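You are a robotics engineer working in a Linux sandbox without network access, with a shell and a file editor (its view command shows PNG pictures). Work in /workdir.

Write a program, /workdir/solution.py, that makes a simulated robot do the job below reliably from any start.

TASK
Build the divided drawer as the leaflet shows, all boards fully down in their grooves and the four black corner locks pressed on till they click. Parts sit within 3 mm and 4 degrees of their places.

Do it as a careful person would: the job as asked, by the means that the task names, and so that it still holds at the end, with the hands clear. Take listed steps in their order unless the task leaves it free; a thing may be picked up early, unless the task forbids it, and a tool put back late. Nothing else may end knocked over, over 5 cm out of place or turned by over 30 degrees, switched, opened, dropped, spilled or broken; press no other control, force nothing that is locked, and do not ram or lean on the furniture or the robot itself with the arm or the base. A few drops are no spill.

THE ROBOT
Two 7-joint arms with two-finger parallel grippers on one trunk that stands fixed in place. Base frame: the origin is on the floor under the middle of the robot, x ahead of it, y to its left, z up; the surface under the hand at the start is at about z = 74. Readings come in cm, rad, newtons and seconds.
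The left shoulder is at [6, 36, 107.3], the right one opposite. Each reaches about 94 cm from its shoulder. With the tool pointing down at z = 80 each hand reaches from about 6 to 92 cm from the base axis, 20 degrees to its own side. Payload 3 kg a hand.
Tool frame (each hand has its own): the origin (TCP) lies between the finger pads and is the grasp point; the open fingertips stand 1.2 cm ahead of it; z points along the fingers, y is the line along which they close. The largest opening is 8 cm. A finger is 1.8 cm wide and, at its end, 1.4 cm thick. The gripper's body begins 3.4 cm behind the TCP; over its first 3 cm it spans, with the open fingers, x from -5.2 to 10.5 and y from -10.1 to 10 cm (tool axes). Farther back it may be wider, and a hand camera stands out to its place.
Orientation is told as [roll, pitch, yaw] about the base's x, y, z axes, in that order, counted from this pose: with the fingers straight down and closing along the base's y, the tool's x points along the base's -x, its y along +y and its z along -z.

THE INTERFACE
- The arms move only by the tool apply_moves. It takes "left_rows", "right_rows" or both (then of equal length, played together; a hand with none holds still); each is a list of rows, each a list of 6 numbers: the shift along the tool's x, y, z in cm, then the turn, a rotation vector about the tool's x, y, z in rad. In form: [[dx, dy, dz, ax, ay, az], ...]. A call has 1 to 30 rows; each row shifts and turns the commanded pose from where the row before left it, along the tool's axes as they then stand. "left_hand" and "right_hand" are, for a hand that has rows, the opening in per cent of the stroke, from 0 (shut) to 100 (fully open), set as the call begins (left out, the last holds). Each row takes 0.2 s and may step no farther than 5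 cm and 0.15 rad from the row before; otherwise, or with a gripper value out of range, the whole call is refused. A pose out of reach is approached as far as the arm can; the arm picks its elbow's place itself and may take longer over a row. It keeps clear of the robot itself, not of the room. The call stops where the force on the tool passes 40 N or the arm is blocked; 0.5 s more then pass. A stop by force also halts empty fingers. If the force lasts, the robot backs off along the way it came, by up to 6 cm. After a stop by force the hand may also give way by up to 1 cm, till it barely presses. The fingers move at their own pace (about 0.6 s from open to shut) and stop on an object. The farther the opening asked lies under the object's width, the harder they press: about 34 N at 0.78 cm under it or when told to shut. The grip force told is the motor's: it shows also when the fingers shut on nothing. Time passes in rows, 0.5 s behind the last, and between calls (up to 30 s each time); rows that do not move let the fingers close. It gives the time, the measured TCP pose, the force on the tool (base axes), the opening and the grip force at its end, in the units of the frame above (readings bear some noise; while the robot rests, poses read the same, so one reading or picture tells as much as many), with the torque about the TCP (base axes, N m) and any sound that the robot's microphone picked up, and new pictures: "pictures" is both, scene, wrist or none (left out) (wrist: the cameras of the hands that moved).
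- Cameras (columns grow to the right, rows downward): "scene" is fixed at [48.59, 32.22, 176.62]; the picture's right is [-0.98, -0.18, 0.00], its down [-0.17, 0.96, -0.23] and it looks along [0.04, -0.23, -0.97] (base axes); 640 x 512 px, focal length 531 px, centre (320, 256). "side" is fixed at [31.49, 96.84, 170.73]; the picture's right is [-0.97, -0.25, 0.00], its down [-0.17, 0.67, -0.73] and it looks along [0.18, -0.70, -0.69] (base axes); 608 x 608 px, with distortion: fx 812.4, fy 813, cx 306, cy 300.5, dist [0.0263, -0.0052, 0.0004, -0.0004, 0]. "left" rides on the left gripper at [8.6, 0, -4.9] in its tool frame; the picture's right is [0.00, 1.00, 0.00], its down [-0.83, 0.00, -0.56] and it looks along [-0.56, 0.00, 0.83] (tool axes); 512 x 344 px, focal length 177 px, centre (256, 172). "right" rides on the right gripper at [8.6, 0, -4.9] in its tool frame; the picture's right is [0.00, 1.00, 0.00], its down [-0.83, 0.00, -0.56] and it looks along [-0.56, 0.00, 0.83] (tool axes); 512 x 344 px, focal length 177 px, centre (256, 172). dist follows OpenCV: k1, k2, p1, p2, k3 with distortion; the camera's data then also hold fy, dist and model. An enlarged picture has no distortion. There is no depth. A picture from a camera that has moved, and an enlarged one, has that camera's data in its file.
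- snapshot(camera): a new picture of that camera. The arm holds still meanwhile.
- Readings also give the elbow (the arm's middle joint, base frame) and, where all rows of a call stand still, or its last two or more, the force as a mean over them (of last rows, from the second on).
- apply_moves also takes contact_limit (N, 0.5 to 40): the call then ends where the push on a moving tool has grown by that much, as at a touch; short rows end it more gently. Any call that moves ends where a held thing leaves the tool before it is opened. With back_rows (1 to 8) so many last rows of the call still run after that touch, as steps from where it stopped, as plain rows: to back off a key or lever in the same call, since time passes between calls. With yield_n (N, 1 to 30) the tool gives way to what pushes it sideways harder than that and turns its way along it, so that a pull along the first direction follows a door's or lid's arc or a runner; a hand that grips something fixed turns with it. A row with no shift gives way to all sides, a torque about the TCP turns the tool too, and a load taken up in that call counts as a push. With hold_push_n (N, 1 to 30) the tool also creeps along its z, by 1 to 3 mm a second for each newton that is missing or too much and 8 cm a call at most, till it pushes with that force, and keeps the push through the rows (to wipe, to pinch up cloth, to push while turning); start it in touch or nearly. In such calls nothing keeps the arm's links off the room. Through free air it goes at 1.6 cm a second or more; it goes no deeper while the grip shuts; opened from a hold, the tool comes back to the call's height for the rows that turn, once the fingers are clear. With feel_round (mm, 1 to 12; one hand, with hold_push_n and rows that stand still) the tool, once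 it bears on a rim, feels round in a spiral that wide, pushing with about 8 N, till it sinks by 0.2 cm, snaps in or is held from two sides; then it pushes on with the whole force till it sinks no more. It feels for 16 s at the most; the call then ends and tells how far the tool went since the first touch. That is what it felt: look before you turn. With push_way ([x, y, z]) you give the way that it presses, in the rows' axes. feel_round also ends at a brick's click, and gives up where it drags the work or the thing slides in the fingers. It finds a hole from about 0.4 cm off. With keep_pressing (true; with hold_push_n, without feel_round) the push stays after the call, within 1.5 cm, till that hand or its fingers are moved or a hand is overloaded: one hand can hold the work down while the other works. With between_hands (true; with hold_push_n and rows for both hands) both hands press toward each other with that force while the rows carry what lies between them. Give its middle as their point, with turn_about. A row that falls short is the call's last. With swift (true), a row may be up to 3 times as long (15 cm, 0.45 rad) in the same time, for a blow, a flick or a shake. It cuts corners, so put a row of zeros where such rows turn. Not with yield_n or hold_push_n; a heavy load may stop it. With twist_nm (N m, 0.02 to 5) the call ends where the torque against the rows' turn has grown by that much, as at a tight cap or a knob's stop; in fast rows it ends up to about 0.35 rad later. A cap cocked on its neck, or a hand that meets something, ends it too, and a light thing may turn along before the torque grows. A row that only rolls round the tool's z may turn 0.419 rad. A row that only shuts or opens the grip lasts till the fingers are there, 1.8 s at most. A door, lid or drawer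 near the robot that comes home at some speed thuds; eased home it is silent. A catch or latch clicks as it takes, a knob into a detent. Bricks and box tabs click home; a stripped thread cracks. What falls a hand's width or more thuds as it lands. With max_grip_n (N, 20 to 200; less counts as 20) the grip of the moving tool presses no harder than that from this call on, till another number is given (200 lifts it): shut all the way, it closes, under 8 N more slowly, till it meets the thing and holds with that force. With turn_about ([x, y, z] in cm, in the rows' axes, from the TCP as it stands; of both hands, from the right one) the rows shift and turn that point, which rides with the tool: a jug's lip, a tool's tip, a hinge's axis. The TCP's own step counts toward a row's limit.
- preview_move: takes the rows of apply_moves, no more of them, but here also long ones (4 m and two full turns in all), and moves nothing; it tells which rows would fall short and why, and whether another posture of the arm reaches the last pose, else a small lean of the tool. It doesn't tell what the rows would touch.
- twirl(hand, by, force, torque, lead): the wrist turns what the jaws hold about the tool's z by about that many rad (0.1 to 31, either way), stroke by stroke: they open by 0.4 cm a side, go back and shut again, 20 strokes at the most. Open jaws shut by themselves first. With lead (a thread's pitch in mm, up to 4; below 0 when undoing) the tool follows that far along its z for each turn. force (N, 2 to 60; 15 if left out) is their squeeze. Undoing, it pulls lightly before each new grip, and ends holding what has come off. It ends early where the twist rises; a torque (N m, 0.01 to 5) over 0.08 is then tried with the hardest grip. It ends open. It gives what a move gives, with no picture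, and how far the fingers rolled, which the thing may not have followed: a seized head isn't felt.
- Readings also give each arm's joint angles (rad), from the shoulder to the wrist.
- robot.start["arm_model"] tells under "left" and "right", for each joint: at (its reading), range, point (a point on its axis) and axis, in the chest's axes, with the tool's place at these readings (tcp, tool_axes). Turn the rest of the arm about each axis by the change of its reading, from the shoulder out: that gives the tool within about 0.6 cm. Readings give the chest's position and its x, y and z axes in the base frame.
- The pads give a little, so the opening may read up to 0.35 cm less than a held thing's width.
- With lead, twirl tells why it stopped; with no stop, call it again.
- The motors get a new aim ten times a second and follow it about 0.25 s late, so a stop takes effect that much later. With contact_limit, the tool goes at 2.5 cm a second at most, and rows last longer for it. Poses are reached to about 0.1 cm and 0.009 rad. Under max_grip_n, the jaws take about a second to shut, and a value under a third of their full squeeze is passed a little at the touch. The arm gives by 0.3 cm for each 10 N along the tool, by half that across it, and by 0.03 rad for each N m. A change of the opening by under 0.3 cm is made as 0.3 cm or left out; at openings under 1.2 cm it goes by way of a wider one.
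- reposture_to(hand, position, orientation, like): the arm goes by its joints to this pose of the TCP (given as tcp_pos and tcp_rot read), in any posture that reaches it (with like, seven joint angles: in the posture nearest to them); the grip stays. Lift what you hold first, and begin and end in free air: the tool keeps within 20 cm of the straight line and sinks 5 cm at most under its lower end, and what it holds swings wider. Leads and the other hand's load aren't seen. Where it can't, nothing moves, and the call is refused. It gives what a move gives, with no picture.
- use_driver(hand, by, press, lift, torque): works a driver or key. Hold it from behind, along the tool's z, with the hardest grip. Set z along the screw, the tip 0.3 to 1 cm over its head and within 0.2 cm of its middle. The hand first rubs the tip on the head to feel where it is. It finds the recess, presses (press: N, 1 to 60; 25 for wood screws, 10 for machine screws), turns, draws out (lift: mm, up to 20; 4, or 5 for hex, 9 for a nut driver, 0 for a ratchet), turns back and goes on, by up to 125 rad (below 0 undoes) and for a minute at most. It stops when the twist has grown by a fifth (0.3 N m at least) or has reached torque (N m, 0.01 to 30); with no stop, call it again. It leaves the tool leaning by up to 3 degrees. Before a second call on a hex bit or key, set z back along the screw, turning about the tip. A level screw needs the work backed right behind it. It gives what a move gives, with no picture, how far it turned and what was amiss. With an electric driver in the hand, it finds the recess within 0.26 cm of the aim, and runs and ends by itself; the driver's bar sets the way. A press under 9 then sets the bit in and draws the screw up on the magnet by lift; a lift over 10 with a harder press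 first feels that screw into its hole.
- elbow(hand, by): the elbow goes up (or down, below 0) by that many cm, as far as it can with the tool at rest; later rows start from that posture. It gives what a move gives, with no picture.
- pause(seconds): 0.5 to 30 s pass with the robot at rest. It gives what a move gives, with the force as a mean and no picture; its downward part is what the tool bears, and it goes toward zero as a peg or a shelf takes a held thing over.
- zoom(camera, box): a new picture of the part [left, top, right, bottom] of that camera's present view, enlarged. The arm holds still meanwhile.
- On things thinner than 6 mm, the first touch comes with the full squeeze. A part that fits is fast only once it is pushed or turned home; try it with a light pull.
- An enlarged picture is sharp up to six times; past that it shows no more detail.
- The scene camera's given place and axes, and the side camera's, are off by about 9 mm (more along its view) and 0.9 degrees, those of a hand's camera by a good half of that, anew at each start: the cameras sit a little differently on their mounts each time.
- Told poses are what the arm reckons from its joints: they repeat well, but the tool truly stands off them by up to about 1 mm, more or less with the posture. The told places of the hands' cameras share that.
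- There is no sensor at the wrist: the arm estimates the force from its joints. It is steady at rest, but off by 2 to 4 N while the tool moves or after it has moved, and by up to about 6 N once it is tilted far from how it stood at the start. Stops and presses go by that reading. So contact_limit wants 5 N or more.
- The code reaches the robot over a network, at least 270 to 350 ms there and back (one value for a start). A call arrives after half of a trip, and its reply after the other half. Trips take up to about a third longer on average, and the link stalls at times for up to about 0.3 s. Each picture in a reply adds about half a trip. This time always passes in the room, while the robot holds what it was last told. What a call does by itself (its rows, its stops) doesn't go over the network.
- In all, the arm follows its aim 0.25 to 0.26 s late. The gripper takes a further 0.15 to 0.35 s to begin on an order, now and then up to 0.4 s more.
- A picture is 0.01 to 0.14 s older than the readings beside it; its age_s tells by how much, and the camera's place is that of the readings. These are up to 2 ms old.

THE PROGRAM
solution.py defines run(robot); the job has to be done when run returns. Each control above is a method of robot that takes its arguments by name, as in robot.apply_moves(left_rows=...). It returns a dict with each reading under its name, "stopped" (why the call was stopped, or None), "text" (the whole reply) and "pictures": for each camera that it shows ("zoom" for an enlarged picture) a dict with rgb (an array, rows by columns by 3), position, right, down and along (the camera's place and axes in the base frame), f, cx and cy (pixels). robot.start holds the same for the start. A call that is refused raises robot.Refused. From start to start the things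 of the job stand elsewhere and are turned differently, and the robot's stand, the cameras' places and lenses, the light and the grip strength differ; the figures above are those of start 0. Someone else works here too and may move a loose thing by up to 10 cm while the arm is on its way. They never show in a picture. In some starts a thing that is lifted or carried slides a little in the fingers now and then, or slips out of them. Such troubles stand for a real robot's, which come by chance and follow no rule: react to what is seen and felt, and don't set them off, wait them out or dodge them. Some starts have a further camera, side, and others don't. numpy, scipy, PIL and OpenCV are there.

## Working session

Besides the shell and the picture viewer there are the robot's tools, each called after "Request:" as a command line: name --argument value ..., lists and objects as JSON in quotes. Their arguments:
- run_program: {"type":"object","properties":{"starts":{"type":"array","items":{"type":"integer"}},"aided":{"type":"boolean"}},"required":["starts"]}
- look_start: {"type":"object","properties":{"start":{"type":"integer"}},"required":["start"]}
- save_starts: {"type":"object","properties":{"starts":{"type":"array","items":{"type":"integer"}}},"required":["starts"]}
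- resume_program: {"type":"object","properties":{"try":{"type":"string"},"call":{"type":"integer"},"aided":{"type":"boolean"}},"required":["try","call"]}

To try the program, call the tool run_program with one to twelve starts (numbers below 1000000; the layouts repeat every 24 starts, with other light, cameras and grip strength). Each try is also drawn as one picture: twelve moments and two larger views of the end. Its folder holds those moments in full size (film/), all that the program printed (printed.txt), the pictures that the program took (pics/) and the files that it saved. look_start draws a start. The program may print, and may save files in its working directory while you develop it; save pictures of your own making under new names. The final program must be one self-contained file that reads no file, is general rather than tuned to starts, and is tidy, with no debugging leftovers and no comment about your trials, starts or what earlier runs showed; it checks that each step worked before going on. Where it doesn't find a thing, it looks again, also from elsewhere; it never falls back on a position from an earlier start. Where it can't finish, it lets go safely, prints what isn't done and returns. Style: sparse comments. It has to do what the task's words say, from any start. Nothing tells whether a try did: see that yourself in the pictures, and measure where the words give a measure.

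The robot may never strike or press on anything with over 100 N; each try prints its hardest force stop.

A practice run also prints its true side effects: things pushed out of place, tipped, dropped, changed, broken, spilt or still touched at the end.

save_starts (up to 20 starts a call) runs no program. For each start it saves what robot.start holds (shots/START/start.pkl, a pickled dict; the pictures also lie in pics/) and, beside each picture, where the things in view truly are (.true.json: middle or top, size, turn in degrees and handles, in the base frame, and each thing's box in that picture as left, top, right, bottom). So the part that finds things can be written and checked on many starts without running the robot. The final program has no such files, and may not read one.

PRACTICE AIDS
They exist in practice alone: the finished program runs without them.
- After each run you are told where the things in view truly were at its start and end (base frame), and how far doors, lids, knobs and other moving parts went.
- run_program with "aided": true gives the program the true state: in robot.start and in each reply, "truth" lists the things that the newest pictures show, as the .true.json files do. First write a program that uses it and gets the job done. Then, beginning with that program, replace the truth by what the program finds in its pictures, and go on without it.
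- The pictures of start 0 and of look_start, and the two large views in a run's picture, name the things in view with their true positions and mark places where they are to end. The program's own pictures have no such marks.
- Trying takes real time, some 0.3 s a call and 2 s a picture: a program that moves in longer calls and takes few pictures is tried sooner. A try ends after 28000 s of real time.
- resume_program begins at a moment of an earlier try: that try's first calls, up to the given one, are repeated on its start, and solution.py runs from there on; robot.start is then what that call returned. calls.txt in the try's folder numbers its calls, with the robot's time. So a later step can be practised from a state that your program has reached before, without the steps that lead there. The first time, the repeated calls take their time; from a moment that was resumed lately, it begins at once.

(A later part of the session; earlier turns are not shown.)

```bash
cd /workdir; for d in runs/042_*; do echo "== $d $(cat $d/printed.txt | head -5)"; grep -E "PLAN|SINK|GAUGE|LOST|STUCK|KNOCKED|RESCUE|track [a-z ]+ False|STOP" $d/trace.txt | sed -E 's/^\[([0-9]+) [0-9]+\]/\1/; s/ +/ /g; s/slot.*hold/hold/; s/camx.*//' | cut -c1-130; done
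```

```text
== runs/042_start141 
16 PLAN front left holder hold [ 4.9 -0. 4.7] tilt 0.33 
37 SINK front 1.24 depth 1.5 gap 1.79
41 GAUGE 2 prior off 1.23 result off 0.14
43 GAUGE 2 prior off 1.23 result off 0.14
49 GAUGE 6 prior off 1.23 result off 0.12
52 GAUGE 2 prior off 0.12 result off 0.11
58 GAUGE 6 prior off 0.12 result off 0.12
64 GAUGE 2 prior off 0.12 result off 0.15
65 guarded -5.69 went [ 0.24 -0.05 -5.07] z 79.96 F [ 1.1 1.6 -2.5] gap 1.79 STOP
69 PLAN back left holder hold [3.3 0. 3.9] tilt 0.45 
74 SINK back 0 depth 1.5 gap 1.21
78 GAUGE 2 prior off 0.0 result off 0.05
81 GAUGE 2 prior off 0.0 result off 0.06
83 track drawer False [ 0.004 -0.018 -0.08 0. -0. -0.002] 0.96
86 GAUGE 2 prior off 0.06 result off 0.11
88 guarded -2.86 went [ 0.03 0.3 -1.72] z 84.04 F [-0.2 -1.9 -0.4] gap 1.21 STOP
90 GAUGE 2 prior off 0.11 result off 0.7
94 GAUGE 2 prior off 0.7 result off 0.7
100 GAUGE 6 prior off 0.7 result off 0.71
105 GAUGE 2 prior off 0.71 result off 0.69
110 PLAN long divider left holder hold [-4.7 0. 3.55] tilt 0.2 
118 SINK long divider 1.36 depth 1.05 gap 0.51
122 GAUGE 2 prior off 1.34 result off 0.66
124 GAUGE 2 prior off 1.34 result off 0.66
130 GAUGE 6 prior off 1.34 result off 0.1
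133 GAUGE 2 prior off 0.1 result off 0.1
139 GAUGE 6 prior off 0.1 result off 0.09
145 GAUGE 2 prior off 0.09 result off 0.08
146 guarded -4.75 went [ 0.07 -0.02 -4.18] z 79.68 F [0.2 0.7 0.2] gap 0.51 STOP
150 PLAN long divider left holder hold [ 4.7 -0. 3.55] tilt 0.33 
155 SINK long divider 0 depth 1.05 gap 0.59
159 GAUGE 2 prior off 0.0 result off 0.09
162 GAUGE 2 prior off 0.0 result off 0.1
166 GAUGE 2 prior off 0.1 result off 0.09
167 guarded -4.79 went [ 0.06 -0.02 -4.11] z 78.46 F [0.5 1.5 0.2] gap 0.59 STOP
171 PLAN long divider right holder hold [ 4.7 -0. 3.55] tilt 0.2 
180 SINK long divider 0 depth 1.05 gap 0.59
184 GAUGE 2 prior off 0.0 result off 0.08
187 GAUGE 2 prior off 0.0 result off 0.06
191 GAUGE 2 prior off 0.06 result off 0.05
192 guarded -4.77 went [ 0.02 -0.06 -4.17] z 78.28 F [ 0.4 -1. 0.8] gap 0.59 STOP
196 PLAN short divider right holder hold [ 3.3 -0. 3.1] tilt 0.2 
204 SINK short divider 1.89 depth 1.5 gap 0.51
208 GAUGE 2 prior off 1.9 result off 2.67
210 GAUGE 2 prior off 1.9 result off 2.63
216 GAUGE 6 prior off 1.9 result off 1.1
219 GAUGE 2 prior off 1.1 result off 1.09
225 GAUGE 6 prior off 1.1 result off 1.09
231 GAUGE 2 prior off 1.09 result off 1.09
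232 guarded -4.86 went [ 0.14 -0.05 -3.89] z 79.7 F [ 0.3 -0.8 2.6] gap 0.51 STOP
236 PLAN short divider right holder hold [ 3.3 -0. 3.1] tilt 0.33 
244 SINK short divider 1.29 depth 1.5 gap 0.55
248 GAUGE 2 prior off 1.33 result off 0.82
250 GAUGE 2 prior off 1.33 result off 0.81
256 GAUGE 6 prior off 1.33 result off 0.28
259 GAUGE 2 prior off 0.28 result off 0.28
265 GAUGE 6 prior off 0.28 result off 0.28
270 GAUGE 2 prior off 0.28 result off 0.27
271 guarded -4.83 went [ 0.1 0.04 -4.12] z 79.09 F [-0.3 0.8 1.1] gap 0.55 STOP
275 PLAN short divider right holder hold [ 3.3 -0. 3.55] tilt 0.2 
283 SINK short divider 0.79 depth 1.05 gap 0.55
287 GAUGE 2 prior off 0.8 result off 0.23
289 GAUGE 2 prior off 0.8 result off 0.24
295 GAUGE 6 prior off 0.8 result off 0.17
298 GAUGE 2 prior off 0.17 result off 0.17
304 GAUGE 6 prior off 0.17 result off 0.17
310 GAUGE 2 prior off 0.17 result off 0.17
311 guarded -4.83 went [-0.01 0.08 -4.21] z 79.1 F [0.5 0. 1.8] gap 0.55 STOP
== runs/042_start142 
15 PLAN front left holder hold [ 4.9 -0. 4.7] tilt 0.33 
35 SINK front 2.02 depth 1.5 gap 1.78
39 GAUGE 2 prior off 2.03 result off 2.57
41 GAUGE 2 prior off 2.03 result off 2.74
47 GAUGE 6 prior off 2.03 result off 0.14
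50 GAUGE 2 prior off 0.14 result off 0.1
56 GAUGE 6 prior off 0.14 result off 0.08
59 guarded -2.28 went [ 0.03 0.04 -1.22] z 86.94 F [ 0.7 -3.1 -1.7] gap 1.78 STOP
61 GAUGE 2 prior off 0.08 result off 0.09
65 GAUGE 2 prior off 0.09 result off 0.1
71 GAUGE 6 prior off 0.09 result off 0.11
75 guarded -2.33 went [ 0.04 -0.04 -1.54] z 86.68 F [ 0.9 -2. -2.1] gap 1.78 STOP
77 GAUGE 2 prior off 0.11 result off 0.14
81 GAUGE 2 prior off 0.14 result off 0.11
87 GAUGE 6 prior off 0.14 result off 0.13
92 GAUGE 2 prior off 0.13 result off 0.12
97 PLAN front left drawer hold [ 4.9 -0. 4.7] tilt 0.33 
106 PLAN back right holder hold [-4.9 0. 3.9] tilt 0.45 
115 SINK back 0 depth 1.5 gap 1.19
119 GAUGE 2 prior off 0.0 result off 0.07
123 GAUGE 2 prior off 0.0 result off 0.05
130 GAUGE 2 prior off 0.05 result off 0.08
131 guarded -4.79 went [ 0.1 0. -4.23] z 78.69 F [ 0.3 -0.7 0.1] gap 1.19 STOP
135 PLAN long divider right holder hold [-4.7 0. 3.55] tilt 0.2 
143 SINK long divider 1.37 depth 1.05 gap 0.53
147 GAUGE 2 prior off 1.29 result off 0.59
149 GAUGE 2 prior off 1.29 result off 0.61
155 GAUGE 6 prior off 1.29 result off 0.57
158 GAUGE 2 prior off 0.57 result off 0.56
164 GAUGE 6 prior off 0.57 result off 0.55
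170 GAUGE 2 prior off 0.55 result off 0.55
171 guarded -4.86 went [-0.07 0.05 -4.27] z 79.74 F [-1.3 1. 1. ] gap 0.53 STOP
175 PLAN long divider left holder hold [-4.7 0. 3.55] tilt 0.2 
186 SINK long divider 1.36 depth 1.05 gap 0.53
190 GAUGE 2 prior off 1.34 result off 1.47
192 GAUGE 2 prior off 1.34 result off 1.35
198 GAUGE 6 prior off 1.34 result off 0.6
201 GAUGE 2 prior off 0.6 result off 0.17
207 GAUGE 6 prior off 0.6 result off 0.62
212 GAUGE 2 prior off 0.62 result off 0.62
213 guarded -4.74 went [ 0.1 -0.11 -4.09] z 79.77 F [ 0.5 -0.6 0. ] gap 0.53 STOP
217 PLAN long divider right holder hold [-2.8 0. 4. ] tilt 0.33 
226 SINK long divider 0 depth 0.6 gap 0.59
230 GAUGE 2 prior off 0.0 result off 0.08
234 GAUGE 2 prior off 0.0 result off 0.07
239 GAUGE 2 prior off 0.07 result off 0.07
240 guarded -4.87 went [-0.02 0.06 -4.28] z 78.92 F [0.8 1.1 0.3] gap 0.59 STOP
244 PLAN short divider right holder hold [-3.3 0. 3.55] tilt 0.33 
252 SINK short divider 1.16 depth 1.05 gap 0.53
256 GAUGE 2 prior off 1.19 result off 0.79
258 GAUGE 2 prior off 1.19 result off 0.58
264 GAUGE 6 prior off 1.19 result off 0.42
267 GAUGE 2 prior off 0.42 result off 0.42
273 GAUGE 6 prior off 0.42 result off 0.41
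278 GAUGE 2 prior off 0.41 result off 0.42
279 guarded -4.7 went [-0.04 -0.07 -3.96] z 79.54 F [1.1 1. 0.9] gap 0.53 STOP
283 PLAN short divider right holder hold [-3.3 0. 3.1] tilt 0.2 
291 SINK short divider 0.97 depth 1.5 gap 0.59
295 GAUGE 2 prior off 1.01 result off 0.2
297 GAUGE 2 prior off 1.01 result off 0.19
303 GAUGE 6 prior off 1.01 result off 0.14
306 GAUGE 2 prior off 0.14 result off 0.15
312 GAUGE 6 prior off 0.14 result off 0.15
319 GAUGE 2 prior off 0.15 result off 0.15
320 guarded -4.78 went [-0.02 0.05 -4.12] z 78.9 F [ 0.8 1.5 -0.3] gap 0.59 STOP
324 PLAN short divider right holder hold [-3.3 0. 3.1] tilt 0.2 
332 SINK short divider 1.04 depth 1.5 gap 0.59
336 GAUGE 2 prior off 0.97 result off 0.28
338 GAUGE 2 prior off 0.97 result off 0.18
344 GAUGE 6 prior off 0.97 result off 0.07
347 GAUGE 2 prior off 0.07 result off 0.09
353 GAUGE 6 prior off 0.07 result off 0.09
359 GAUGE 2 prior off 0.09 result off 0.09
360 guarded -4.77 went [ 0.05 -0.02 -4.14] z 78.89 F [1.1 1.8 0. ] gap 0.59 STOP
364 PLAN front right drawer hold [-4.9 0. 4.7] tilt 0.33 
== runs/042_start143 
16 PLAN front left holder hold [ 4.9 -0. 4.7] tilt 0.33 
37 SINK front 1.63 depth 1.5 gap 1.78
41 GAUGE 2 prior off 1.77 result off 0.13
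43 GAUGE 2 prior off 1.77 result off 0.16
49 GAUGE 6 prior off 1.77 result off 0.18
52 GAUGE 2 prior off 0.18 result off 0.18
58 GAUGE 6 prior off 0.18 result off 0.18
64 GAUGE 2 prior off 0.18 result off 0.18
65 guarded -5.71 went [ 0.06 -0.04 -5.04] z 80.33 F [-1.8 1.2 -0.9] gap 1.78 STOP
69 PLAN back left holder hold [3.3 0. 3.9] tilt 0.33 
78 SINK back 1.71 depth 1.5 gap 1.15
82 GAUGE 2 prior off 1.66 result off 0.22
84 GAUGE 2 prior off 1.66 result off 0.22
90 GAUGE 6 prior off 1.66 result off 0.13
93 GAUGE 2 prior off 0.13 result off 0.12
99 GAUGE 6 prior off 0.13 result off 0.08
104 GAUGE 2 prior off 0.08 result off 0.1
109 PLAN long divider left holder hold [-4.7 0. 3.55] tilt 0.2 
114 SINK long divider 0 depth 1.05 gap 0.61
118 GAUGE 2 prior off 0.0 result off 0.08
121 GAUGE 2 prior off 0.0 result off 0.06
126 GAUGE 2 prior off 0.06 result off 0.07
127 guarded -4.79 went [ 0.01 0.05 -4.18] z 78.4 F [-0.8 1.3 0.5] gap 0.61 STOP
131 PLAN long divider left holder hold [-4.7 0. 3.55] tilt 0.2 
139 SINK long divider 1.6 depth 1.05 gap 0.5
143 GAUGE 2 prior off 1.55 result off 0.87
145 GAUGE 2 prior off 1.55 result off 0.35
151 GAUGE 6 prior off 1.55 result off 0.26
154 GAUGE 2 prior off 0.26 result off 0.25
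160 GAUGE 6 prior off 0.26 result off 0.25
168 GAUGE 2 prior off 0.25 result off 0.28
169 guarded -4.79 went [ 0.07 0.03 -4.14] z 79.99 F [-0.7 0. 1.1] gap 0.5 STOP
173 PLAN long divider right holder hold [ 4.7 -0. 3.55] tilt 0.2 
185 SINK long divider 1.24 depth 1.05 gap 0.51
189 GAUGE 2 prior off 1.23 result off 0.19
191 GAUGE 2 prior off 1.23 result off 0.2
197 GAUGE 6 prior off 1.23 result off 0.1
200 GAUGE 2 prior off 0.1 result off 0.07
206 GAUGE 6 prior off 0.1 result off 0.06
211 GAUGE 2 prior off 0.06 result off 0.07
212 guarded -4.71 went [ 0.07 0.01 -4.11] z 79.54 F [ 0.2 1.5 -0.2] gap 0.51 STOP
216 PLAN short divider right holder hold [ 3.3 -0. 3.1] tilt 0.2 
224 SINK short divider 1.9 depth 1.5 gap 0.5
228 GAUGE 2 prior off 1.85 result off 2.71
230 GAUGE 2 prior off 1.85 result off 2.72
236 GAUGE 6 prior off 1.85 result off 4.57
240 GAUGE 2 prior off 4.57 result off 1.69
246 GAUGE 6 prior off 4.57 result off 0.52
253 GAUGE 2 prior off 0.52 result off 0.51
254 guarded -4.91 went [ 0.15 -0.03 -1.67] z 82.06 F [-0.5 0.5 0.8] gap 0.5 STOP
256 GAUGE 2 prior off 0.51 result off 0.51
260 LOST short divider (67.79,-7.87,74.77,-179.93) build g
269 RESCUE right hold [ 3.3 -0. 3.1] z [ 0.2 -0. -0.98] tool z [-0.19 0. -0.98] lean 0.0 open 2.4 cost 0.5
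296 guarded -4.76 went [ 0. 0.03 -4.2 ] z 77.6 F [-1. 0.8 -0.1] gap 0.61 STOP
300 PLAN short divider right holder hold [-3.3 0. 3.1] tilt 0.33 
305 SINK short divider 0 depth 1.5 gap 0.61
309 GAUGE 2 prior off 0.0 result off 0.1
312 GAUGE 2 prior off 0.0 result off 0.07
316 GAUGE 2 prior off 0.07 result off 0.1
317 guarded -4.84 went [ 0.14 -0.03 -4.24] z 77.86 F [ 0. -1.3 0.8] gap 0.61 STOP
321 PLAN short divider right holder hold [-3.3 0. 3.55] tilt 0.2 
329 SINK short divider 1.24 depth 1.05 gap 0.51
333 GAUGE 2 prior off 1.21 result off 0.12
335 GAUGE 2 prior off 1.21 result off 0.11
341 GAUGE 6 prior off 1.21 result off 0.21
344 GAUGE 2 prior off 0.21 result off 0.21
350 GAUGE 6 prior off 0.21 result off 0.2
357 GAUGE 2 prior off 0.2 result off 0.19
358 guarded -4.84 went [ 0.09 -0.02 -4.1 ] z 79.56 F [ 0.4 0.5 -0.6] gap 0.51 STOP
== runs/042_start144 
16 PLAN front left holder hold [ 4.9 -0. 4.7] tilt 0.33 
22 SINK front 0 depth 1.5 gap 1.8
26 GAUGE 2 prior off 0.0 result off 0.04
29 GAUGE 2 prior off 0.0 result off 0.18
35 GAUGE 2 prior off 0.18 result off 0.14
36 guarded -5.7 went [ 0.02 0.08 -1.01] z 82.79 F [-1.6 -1.2 -2.3] gap 1.8 STOP
38 GAUGE 2 prior off 0.14 result off 0.82
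42 GAUGE 2 prior off 0.82 result off 0.82
48 GAUGE 6 prior off 0.82 result off 0.81
56 GAUGE 2 prior off 0.81 result off 0.8
57 guarded -5.71 went [ 0.15 0.03 -5.15] z 78.7 F [-1.4 -1.2 -2.5] gap 1.8 STOP
61 PLAN back left holder hold [ 4.9 -0. 3.9] tilt 0.33 
69 SINK back 1.57 depth 1.5 gap 1.15
73 GAUGE 2 prior off 1.56 result off 0.71
75 GAUGE 2 prior off 1.56 result off 0.58
81 GAUGE 6 prior off 1.56 result off 0.12
84 GAUGE 2 prior off 0.12 result off 0.15
90 GAUGE 6 prior off 0.12 result off 0.13
96 GAUGE 2 prior off 0.13 result off 0.16
97 guarded -4.79 went [ 0.06 -0.02 -4.14] z 80.34 F [-2.1 -0.5 0.7] gap 1.15 STOP
101 PLAN long divider left holder hold [-4.7 0. 3.55] tilt 0.33 
106 SINK long divider 0 depth 1.05 gap 0.61
110 GAUGE 2 prior off 0.0 result off 0.07
113 GAUGE 2 prior off 0.0 result off 0.22
117 GAUGE 2 prior off 0.22 result off 0.14
118 guarded -4.79 went [-0.01 0.05 -4.15] z 78.48 F [-1.3 -1. -0.7] gap 0.61 STOP
122 PLAN long divider left holder hold [ 4.7 -0. 3.55] tilt 0.2 
127 SINK long divider 0 depth 1.05 gap 0.61
131 GAUGE 2 prior off 0.0 result off 0.08
134 GAUGE 2 prior off 0.0 result off 0.14
139 GAUGE 2 prior off 0.14 result off 0.1
140 guarded -4.89 went [ 0.1 -0.07 -4.31] z 78.4 F [-1.8 0. -1.6] gap 0.61 STOP
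144 PLAN long divider left holder hold [ 4.7 -0. 3.55] tilt 0.2 
149 SINK long divider 0 depth 1.05 gap 0.61
153 GAUGE 2 prior off 0.0 result off 0.09
156 GAUGE 2 prior off 0.0 result off 0.12
164 GAUGE 2 prior off 0.12 result off 0.12
165 guarded -4.74 went [ 0. -0.11 -4.15] z 78.32 F [-1.2 -0.8 -0.1] gap 0.61 STOP
169 PLAN short divider left holder hold [ 3.3 -0. 3.55] tilt 0.33 
175 SINK short divider 0 depth 1.05 gap 0.61
179 GAUGE 2 prior off 0.0 result off 0.09
182 GAUGE 2 prior off 0.0 result off 0.08
186 GAUGE 2 prior off 0.08 result off 0.05
187 guarded -4.8 went [-0.08 -0.07 -4.16] z 78.37 F [ 0.2 0.5 -0.3] gap 0.61 STOP
191 PLAN short divider left holder hold [ 3.3 -0. 3.1] tilt 0.33 
199 SINK short divider 1.76 depth 1.5 gap 0.5
203 GAUGE 2 prior off 1.83 result off 2.26
205 GAUGE 2 prior off 1.83 result off 2.3
211 GAUGE 6 prior off 1.83 result off 1.98
214 GAUGE 2 prior off 1.98 result off 0.6
220 GAUGE 6 prior off 1.98 result off 1.98
223 guarded -3.1 went [-0.05 0.04 -2.71] z 83.65 F [-0.2 1. -0.2] gap 0.5 STOP
225 GAUGE 2 prior off 1.98 result off 1.35
229 GAUGE 2 prior off 1.35 result off 1.34
235 GAUGE 6 prior off 1.35 result off 1.34
240 GAUGE 2 prior off 1.34 result off 1.34
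241 guarded -4.81 went [-0.03 -0.11 -4.19] z 79.69 F [ 0.7 -0.2 0.4] gap 0.5 STOP
245 PLAN short divider left holder hold [ 3.3 -0. 3.55] tilt 0.2 
253 SINK short divider 1.08 depth 1.05 gap 0.54
257 GAUGE 2 prior off 1.11 result off 0.33
259 GAUGE 2 prior off 1.11 result off 0.35
265 GAUGE 6 prior off 1.11 result off 0.28
268 GAUGE 2 prior off 0.28 result off 0.29
274 GAUGE 6 prior off 0.28 result off 0.29
279 GAUGE 2 prior off 0.29 result off 0.29
280 guarded -4.78 went [-0.05 0. -4.17] z 79.48 F [-0.1 0.4 0. ] gap 0.54 STOP
```

```bash
cd /workdir; sed -n 1,357p src/c_vision.py
```

```text
# ---------------------------------------------------------------- fitting shapes to pictures

SLANTS = 12


class Lens:
    """How a camera truly sits against its told place, and how well shapes agree with its pictures then."""

    def __init__(self, shift, angle):
        self.T = np.eye(4)
        self.home = np.eye(4)
        self.sigma = np.repeat([shift, angle], 3)
        self.quality = None


class Body:
    """A shape at a pose; sigma tells how far each of its six freedoms may lie from where it began."""

    def __init__(self, shape, T, sigma=None):
        self.shape, self.T, self.home = shape, T.copy(), T.copy()
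        self.sigma = None if sigma is None else np.array(sigma, float)


class View:
    def __init__(self, picture, lens, blockers=(), camera=None):
        self.rgb = np.asarray(picture["rgb"])
        self.f, self.cx, self.cy = picture["f"], picture["cx"] - 0.5, picture["cy"] - 0.5
        if picture.get("dist") is not None:
            K = np.array([[self.f, 0, self.cx], [0, picture.get("fy", self.f), self.cy], [0, 0, 1]])
            plain = np.array([[self.f, 0, self.cx], [0, self.f, self.cy], [0, 0, 1]])
            self.rgb = cv2.undistort(self.rgb, K, np.array(picture["dist"], float), None, plain)
        self.height, self.width = self.rgb.shape[:2]
        self.tone = cv2.GaussianBlur(np.log(self.rgb.astype(np.float32) + 40), (0, 0), 0.7)
        self.light = cv2.GaussianBlur((self.rgb.astype(np.float32) / 255) ** 2.2, (0, 0), 0.7)
        axes = np.array([picture["right"], picture["down"], picture["along"]]).T
        self.told = pose(Rotation.from_matrix(axes).as_matrix(), picture["position"])
        self.lens, self.blockers, self.camera = lens, list(blockers), camera
        self._ridges = self._distances = None

    @property
    def T(self):
        return self.told @ self.lens.T

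    def project(self, points):
        q = apply(inv(self.T), points)
        depth = np.maximum(q[..., 2:], 1e-3)
        return q[..., :2] / depth * self.f + (self.cx, self.cy), q

    def shows(self, points, border=3):
        uv, q = self.project(points)
        return ((q[..., 2] > 1) & (uv[..., 0] > border) & (uv[..., 0] < self.width - 1 - border)
                & (uv[..., 1] > border) & (uv[..., 1] < self.height - 1 - border))

    def onto(self, uv, z):
        """Where the rays through these pixels meet the level z."""
        uv = np.asarray(uv, float)
        rays = np.insert((uv - (self.cx, self.cy)) / self.f, 2, 1, axis=-1) @ self.T[:3, :3].T
        return self.T[:3, 3] + rays * ((z - self.T[2, 3]) / rays[..., 2:])

    def sample(self, uv, image):
        uv = np.asarray(uv, np.float32)
        flat = uv.reshape(-1, 2)
        grid = np.pad(flat, ((0, -len(flat) % 1024), (0, 0))).reshape(-1, 1024, 2)
        out = cv2.remap(image, grid, None, cv2.INTER_LINEAR, borderMode=cv2.BORDER_REPLICATE)
        return out.reshape(grid.shape[0] * 1024, -1)[:len(flat)].reshape(uv.shape[:-1] + (-1,))

    def bare(self, points, bodies):
        """Tells for each point whether its pixel is in the picture and clear of the bodies' outlines."""
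        mask = np.ones((self.height, self.width), np.uint8)
        for body in [*bodies, *self.blockers]:
            for box in body.shape.boxes:
                uv, q = self.project(apply(body.T, list(itertools.product(*box.T))))
                if q[:, 2].min() > 0.3:
                    cv2.fillConvexPoly(mask, cv2.convexHull(np.int32(uv.round())), 0)
        return self.shows(points, 1) & (self.sample(self.project(points)[0], mask)[..., 0] > 0)

    def ridges(self):
        """The pixels on edges, as rows of (column, row, slant of the normal, weight)."""
        if self._ridges is None:
            grey = self.tone.mean(2, keepdims=True)
            layers = np.concatenate([grey, 1.7 * (self.tone - grey)], 2)
            gx, gy = (cv2.Sobel(layers, cv2.CV_32F, k, 1 - k, scale=0.125) for k in (1, 0))
            xx, xy, yy = (gx * gx).sum(2), (gx * gy).sum(2), (gy * gy).sum(2)
            strength = np.sqrt(np.hypot(xx - yy, 2 * xy))
            slant = np.arctan2(2 * xy, xx - yy) / 2
            pixels = np.stack(np.meshgrid(np.arange(self.width), np.arange(self.height)), -1)
            across = np.stack([np.cos(slant), np.sin(slant)], -1)
            ridge = strength > max(0.025, 3 * np.median(strength))
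            for side in (-1, 1):
                ridge &= strength >= self.sample(pixels + side * across, strength)[..., 0]
            self._ridges = np.c_[pixels[ridge], slant[ridge], (strength / (strength + 0.03))[ridge]]
        return self._ridges

    def only(self, keep):
        """The same view with some of its ridges."""
        view = copy.copy(self)
        view._ridges, view._distances = self.ridges()[keep], None
        return view

    def nearness(self, radius):
        """For each slant and pixel: how near an edge of that slant lies, less what clutter would give."""
        if self._distances is None:
            blanks = np.ones((SLANTS, self.height, self.width), np.uint8)
            u, v, slant, _ = self.ridges().T
            for k, blank in enumerate(blanks):
                blank[np.int32(v), np.int32(u)] = abs(wrap(2 * slant - 2 * np.pi * k / SLANTS)) > 6.0 / SLANTS
            self._distances = np.float16([cv2.distanceTransform(b, cv2.DIST_L2, 3).clip(0, 200) for b in blanks])
        near = np.maximum(0, 1 - (np.float32(self._distances) / radius) ** 2)
        near -= 0.7 * near.mean(0)
        near[:, (0, -1), :] = near[:, :, (0, -1)] = 0
        return near


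def snapshot(robot, camera, lens, blockers=()):
    return View(robot.snapshot(camera=camera)["pictures"][camera], lens, blockers, camera)


def zoom(robot, view, points, most):
    """An enlarged picture of a present view that holds the points."""
    size = np.array([view.width, view.height])
    uv = np.clip(view.project(np.reshape(points, (-1, 3)))[0], 0, size)
    extent = size * np.clip((np.ptp(uv, axis=0) / size).max(), 1 / most, 1)
    corner = np.clip((uv.min(0) + uv.max(0) - extent) / 2, 0, size - extent)
    reply = robot.zoom(camera=view.camera, box=[*corner.tolist(), *(corner + extent).tolist()])
    return View(reply["pictures"]["zoom"], view.lens, view.blockers)


def hidden(points, eye, bodies):
    covered = np.zeros(len(points), bool)
    for body in bodies:
        if not len(body.shape.boxes) or not len(points):
            continue
        back = inv(body.T)
        p = apply(back, points).astype(np.float32)
        ray = apply(back, eye).astype(np.float32) - p
        ray[abs(ray) < 1e-6] = 1e-6
        boxes = (body.shape.boxes + [[0.02], [-0.02]]).astype(np.float32)
        enter, leave = np.float32(0), np.float32(1)
        for k in range(3):
            a, b = ((boxes[None, :, side, k] - p[:, k, None]) / ray[:, k, None] for side in (0, 1))
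            enter, leave = np.maximum(enter, np.minimum(a, b)), np.minimum(leave, np.maximum(a, b))
        covered |= (enter < leave).any(1)
    return covered


class Marks:
    """The points on a body's edges that a view shows."""

    def __init__(self, view, body, others=(), spacing=5.0):
        self.view, self.body = view, body
        points, along, ids = body.shape.samples()
        world = apply(body.T, points)
        keep = np.flatnonzero(view.shows(world))
        if len(keep):
            uv = view.project(world[keep])[0]
            step = np.r_[0, np.minimum(np.linalg.norm(np.diff(uv, axis=0), axis=1), spacing)]
            cell = np.cumsum(step) // spacing + ids[keep] * 1e6
            first = np.flatnonzero(np.r_[True, np.diff(cell) != 0])
            keep = keep[(first + np.r_[first[1:], len(keep)] - 1) // 2]
            ahead = view.project(apply(body.T, points[keep] + along[keep] * 0.1))[0] - view.project(world[keep])[0]
            length = np.linalg.norm(np.diff(body.shape.edges, axis=1)[ids[keep], 0], axis=1)
            keep = keep[np.linalg.norm(ahead, axis=1) * length * 10 > 3.5]
            keep = keep[~hidden(world[keep], view.T[:3, 3], [body, *others, *view.blockers])]
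        self.points, self.along, self.ids = points[keep], along[keep], ids[keep]

    def __len__(self):
        return len(self.points)

    def place(self, T=None):
        """Pixels, normals in the picture and camera coordinates."""
        T = self.body.T if T is None else T
        uv, q = self.view.project(apply(T, self.points))
        d = self.view.project(apply(T, self.points + self.along * 0.02))[0] - uv
        d /= np.linalg.norm(d, axis=1, keepdims=True) + 1e-9
        return uv, np.c_[-d[:, 1], d[:, 0]], q

    def profiles(self, reach, image):
        """Edge strength across each mark, in steps of half a pixel out to reach pixels."""
        uv, normal, _ = self.place()
        offsets = np.arange(-2 * reach - 2, 2 * reach + 3) / 2
        tangent = np.c_[normal[:, 1], -normal[:, 0]]
        line = uv[:, None] + normal[:, None] * offsets[:, None]
        strip = sum(self.view.sample(line + k * tangent[:, None], image) for k in (-1.4, 0, 1.4)) / 3
        slope = (strip[:, 3:-1] - strip[:, 1:-3]) + (strip[:, 4:] - strip[:, :-4]) / 2
        grey = slope.mean(2, keepdims=True)
        return np.sqrt(grey[..., 0] ** 2 + 3 * ((slope - grey) ** 2).sum(2)) / 2

    def match(self, reach):
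        """Finds the likeliest edge near each mark."""
        uv, self.normal, _ = self.place()
        self.reach, width = reach, int(np.ceil(reach)) + 1
        strength, light = self.profiles(width, self.view.tone), self.profiles(width, self.view.light)
        offsets = np.arange(-2 * width + 1, 2 * width) / 2
        before, here, after = strength[:, :-2], strength[:, 1:-1], strength[:, 2:]
        peak = (here >= before) & (here > after) & (here > 0.012) & (abs(offsets) <= reach)
        merit = peak * here / (here + 0.05) * np.exp(-0.5 * (offsets / (0.6 * reach)) ** 2)
        rows, best = np.arange(len(uv)), merit.argmax(1)
        found = merit[rows, best] > 0
        self.weight = found * here[rows, best] / (here[rows, best] + 0.03)
        for _ in range(2):  # a blurred edge is steepest at its true place in linear light only
            best = np.clip(best + light[rows[:, None], best[:, None] + (0, 1, 2)].argmax(1) - 1, 0, len(offsets) - 1)
        a, b, c = light[rows[:, None], best[:, None] + (0, 1, 2)].T
        offset = offsets[best] + np.clip(0.25 * (a - c) / np.minimum(a - 2 * b + c, -1e-9), -0.25, 0.25)
        self.found = uv + self.normal * np.where(found, offset, 0)[:, None]

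    def residuals(self):
        uv, _, q = self.place()
        pull = self.view.f / q[:, 2:] * np.c_[self.normal, -(self.normal * q[:, :2]).sum(1) / q[:, 2]]
        own = pull @ (self.view.T[:3, :3].T @ self.body.T[:3, :3])
        return (((uv - self.found) * self.normal).sum(1),
                np.c_[own, np.cross(self.points, own)], -np.c_[pull, np.cross(q, pull)])

    def support(self, within=1.0):
        """How well each mark lies on an edge, from 0 to 1."""
        self.match(3.0)
        return self.weight * np.exp(-0.5 * (self.residuals()[0] / within) ** 2)


def mark(views, bodies, others=()):
    marks = [Marks(v, b, [o for o in [*bodies, *others] if o is not b]) for v in views for b in bodies]
    return [m for m in marks if len(m)]


def settle(marks, free):
    """Moves the free bodies and lenses so that the marks fall on the edges matched to them."""
    slot = {id(thing): slice(6 * i, 6 * i + 6) for i, thing in enumerate(free)}
    for _ in range(3):
        H, g = np.zeros((6 * len(free),) * 2), np.zeros(6 * len(free))
        for thing in free:
            s = slot[id(thing)]
            H[s, s] += np.diag(thing.sigma ** -2.0)
            g[s] += untwist(inv(thing.home) @ thing.T) / thing.sigma ** 2
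        for m in marks:
            r, by_body, by_lens = m.residuals()
            J = np.zeros((len(r), len(g)))
            for thing, part in ((m.body, by_body), (m.view.lens, by_lens)):
                if id(thing) in slot:
                    J[:, slot[id(thing)]] = part
            w = m.weight / (1 + (r / (0.35 * m.reach)) ** 2) ** 2 / (0.3 + 0.05 * np.bincount(m.ids)[m.ids])
            H += J.T @ (J * w[:, None])
            g += J.T @ (w * r)
        step = -np.linalg.solve(H, g)
        for thing in free:
            thing.T = thing.T @ twist(step[slot[id(thing)]])


def fit(views, bodies, others=(), lenses=(), reach=(0.3, 0.2, 0.12, 0.06)):
    """Draws bodies and lenses onto the edges within each reach in turn. Returns how well they then agree."""
    marks = []
    for stage, width in enumerate(reach):
        if stage % 2 == 0:
            marks = mark(views, bodies, others)
        if not marks:
            return 0.0
        for m in marks:
            m.match(float(np.clip(width * m.view.f / np.median(m.place()[2][:, 2]), 1.5, 40)))
        settle(marks, [b for b in bodies if b.sigma is not None] + list(lenses))
    return agreement(marks)


def agreement(marks):
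    if not marks:
        return 0.0
    support = np.concatenate([m.support(max(0.8, m.view.f / 600)) for m in marks])
    return float(support.sum() / (len(support) + 10))


def span(half, step):
    return np.arange(-round(half / step), round(half / step) + 1) * step


def search(views, shape, frames, grid, grain, count=1):
    """The likeliest poses of a shape among the frames, each shifted over a grid (x, y, z) in the middle one's axes."""
    points, along, _ = shape.samples()
    level = np.flatnonzero(abs(along[:, 2]) < 0.95)
    level = level[np.linspace(0, len(level) - 1, min(len(level), int(200 / grain ** 0.7))).astype(int)]
    middle = frames[len(frames) // 2]
    shifts = np.array(list(itertools.product(*grid))) @ middle[:3, :3].T
    score = np.zeros((len(frames), len(shifts)), np.float32)
    for view in views:
        back = inv(view.T)
        moves = (shifts @ back[:3, :3].T).astype(np.float32)
        field = view.nearness(max(1.5, 1.3 * grain * view.f / np.linalg.norm(view.T[:3, 3] - middle[:3, 3])))
        for k, T in enumerate(frames):
            seen = back @ T
            p, d = apply(seen, points[level]).astype(np.float32), (along[level] @ seen[:3, :3].T).astype(np.float32)
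            depth = np.maximum(p[:, 2] + moves[:, 2:], 0.1)
            x, y = (p[:, 0] + moves[:, :1]) / depth, (p[:, 1] + moves[:, 1:2]) / depth
            slant = np.arctan2(x * d[:, 2] - d[:, 0], d[:, 1] - y * d[:, 2])
            bins = np.rint(slant * (SLANTS / np.pi)).astype(np.int32) % SLANTS
            u = np.clip(x * view.f + (view.cx + 0.5), 0, view.width - 1).astype(np.int32)
            v = np.clip(y * view.f + (view.cy + 0.5), 0, view.height - 1).astype(np.int32)
            score[k] += field[bins, v, u].mean(1)
    cube = score.reshape([len(frames)] + [len(g) for g in grid])
    peaks = np.argwhere((cube >= ndimage.maximum_filter(cube, 5)).reshape(score.shape))
    peaks = peaks[np.argsort(-score[tuple(peaks.T)])[:count]]
    return [shifted(frames[k], shifts[i]) for k, i in peaks]


def turned(T, half, step):
    return [T @ planar(0, 0, 0, a) for a in span(half, step)]


def home_in(views, shape, T, others=(), within=1.5, depth=0.0):
    """Fits a shape that stands on the table near T. Returns how well it agrees, and its pose."""
    T = search(views, shape, turned(T, 0.07, 0.0175), (span(within, 0.3), span(within, 0.3), span(depth, 0.6)), 0.3)[0]
    body = Body(shape, T, [1, 1, 0.1 + depth, 0.003 + 0.01 * depth, 0.003 + 0.01 * depth, 0.05])
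    return fit(views, [body], others, reach=(0.4, 0.3, 0.15, 0.08)), body.T


def locate(views, shape, T, within, angle, others=(), depth=0.0, count=4):
    """Looks for a shape on the table round T. Returns (agreement, pose) pairs, the best first."""
    grain = 0.8 if max(within) < 20 else 1.2
    rough = search(views, shape, turned(T, angle, grain / 12), (span(within[0], grain), span(within[1], grain), [0]),
                   grain, 12 * count)
    rough = itertools.islice((guess for guess in rough if not overlaps(shape, guess, others)), count)
    return sorted((home_in(views, shape, guess, others, 2 * grain, depth) for guess in rough),
                  key=lambda found: -found[0])


def overlaps(shape, T, bodies):
    """Tells whether a shape would stand in good part where one of the bodies stands."""
    for body in bodies:
        low, high = body.shape.boxes[:, 0, :2].min(0), body.shape.boxes[:, 1, :2].max(0)
        p = apply(inv(body.T) @ T, shape.samples()[0][::20])[:, :2]
        if abs(body.T[2, 3] - TABLE) < 1 and ((p > low) & (p < high)).all(1).mean() > 0.25:
            return True
    return False


def calibrate(views, body, lens):
    """Finds how a camera sits, and the body's place with it if that is free, from views of the body."""
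    for within, depth in ((3.0, 1.8), (1.5, 0.6)):
        found, marks = [home_in([view], body.shape, body.T, within=within, depth=depth) for view in views], []
        for view, (score, T) in zip(views, found):
            m = Marks(view, Body(body.shape, T))
            if len(m) and score >= 0.75 * max(f[0] for f in found):
                m.match(2.0)
                m.body, m.reach = body, 100
                marks.append(m)
        settle(marks, [lens] + [body] * (body.sigma is not None))
    return fit(views, [body], lenses=[lens], reach=(0.5, 0.4, 0.3, 0.2, 0.12, 0.06))


def clearance(points, bodies):
    """The least distance from the points to the bodies; below zero inside one."""
    least = 5.0
    for body in bodies:
        low, high = body.shape.boxes[:, 0], body.shape.boxes[:, 1]
        p = apply(inv(body.T), points)
        p = p[((p > low.min(0) - least) & (p < high.max(0) + least)).all(1)][:, None]
        if len(p):
            out = np.maximum(low - p, p - high)
            least = min(least, (np.linalg.norm(np.maximum(out, 0), axis=2) + np.minimum(out.max(2), 0)).min())
    return least
```

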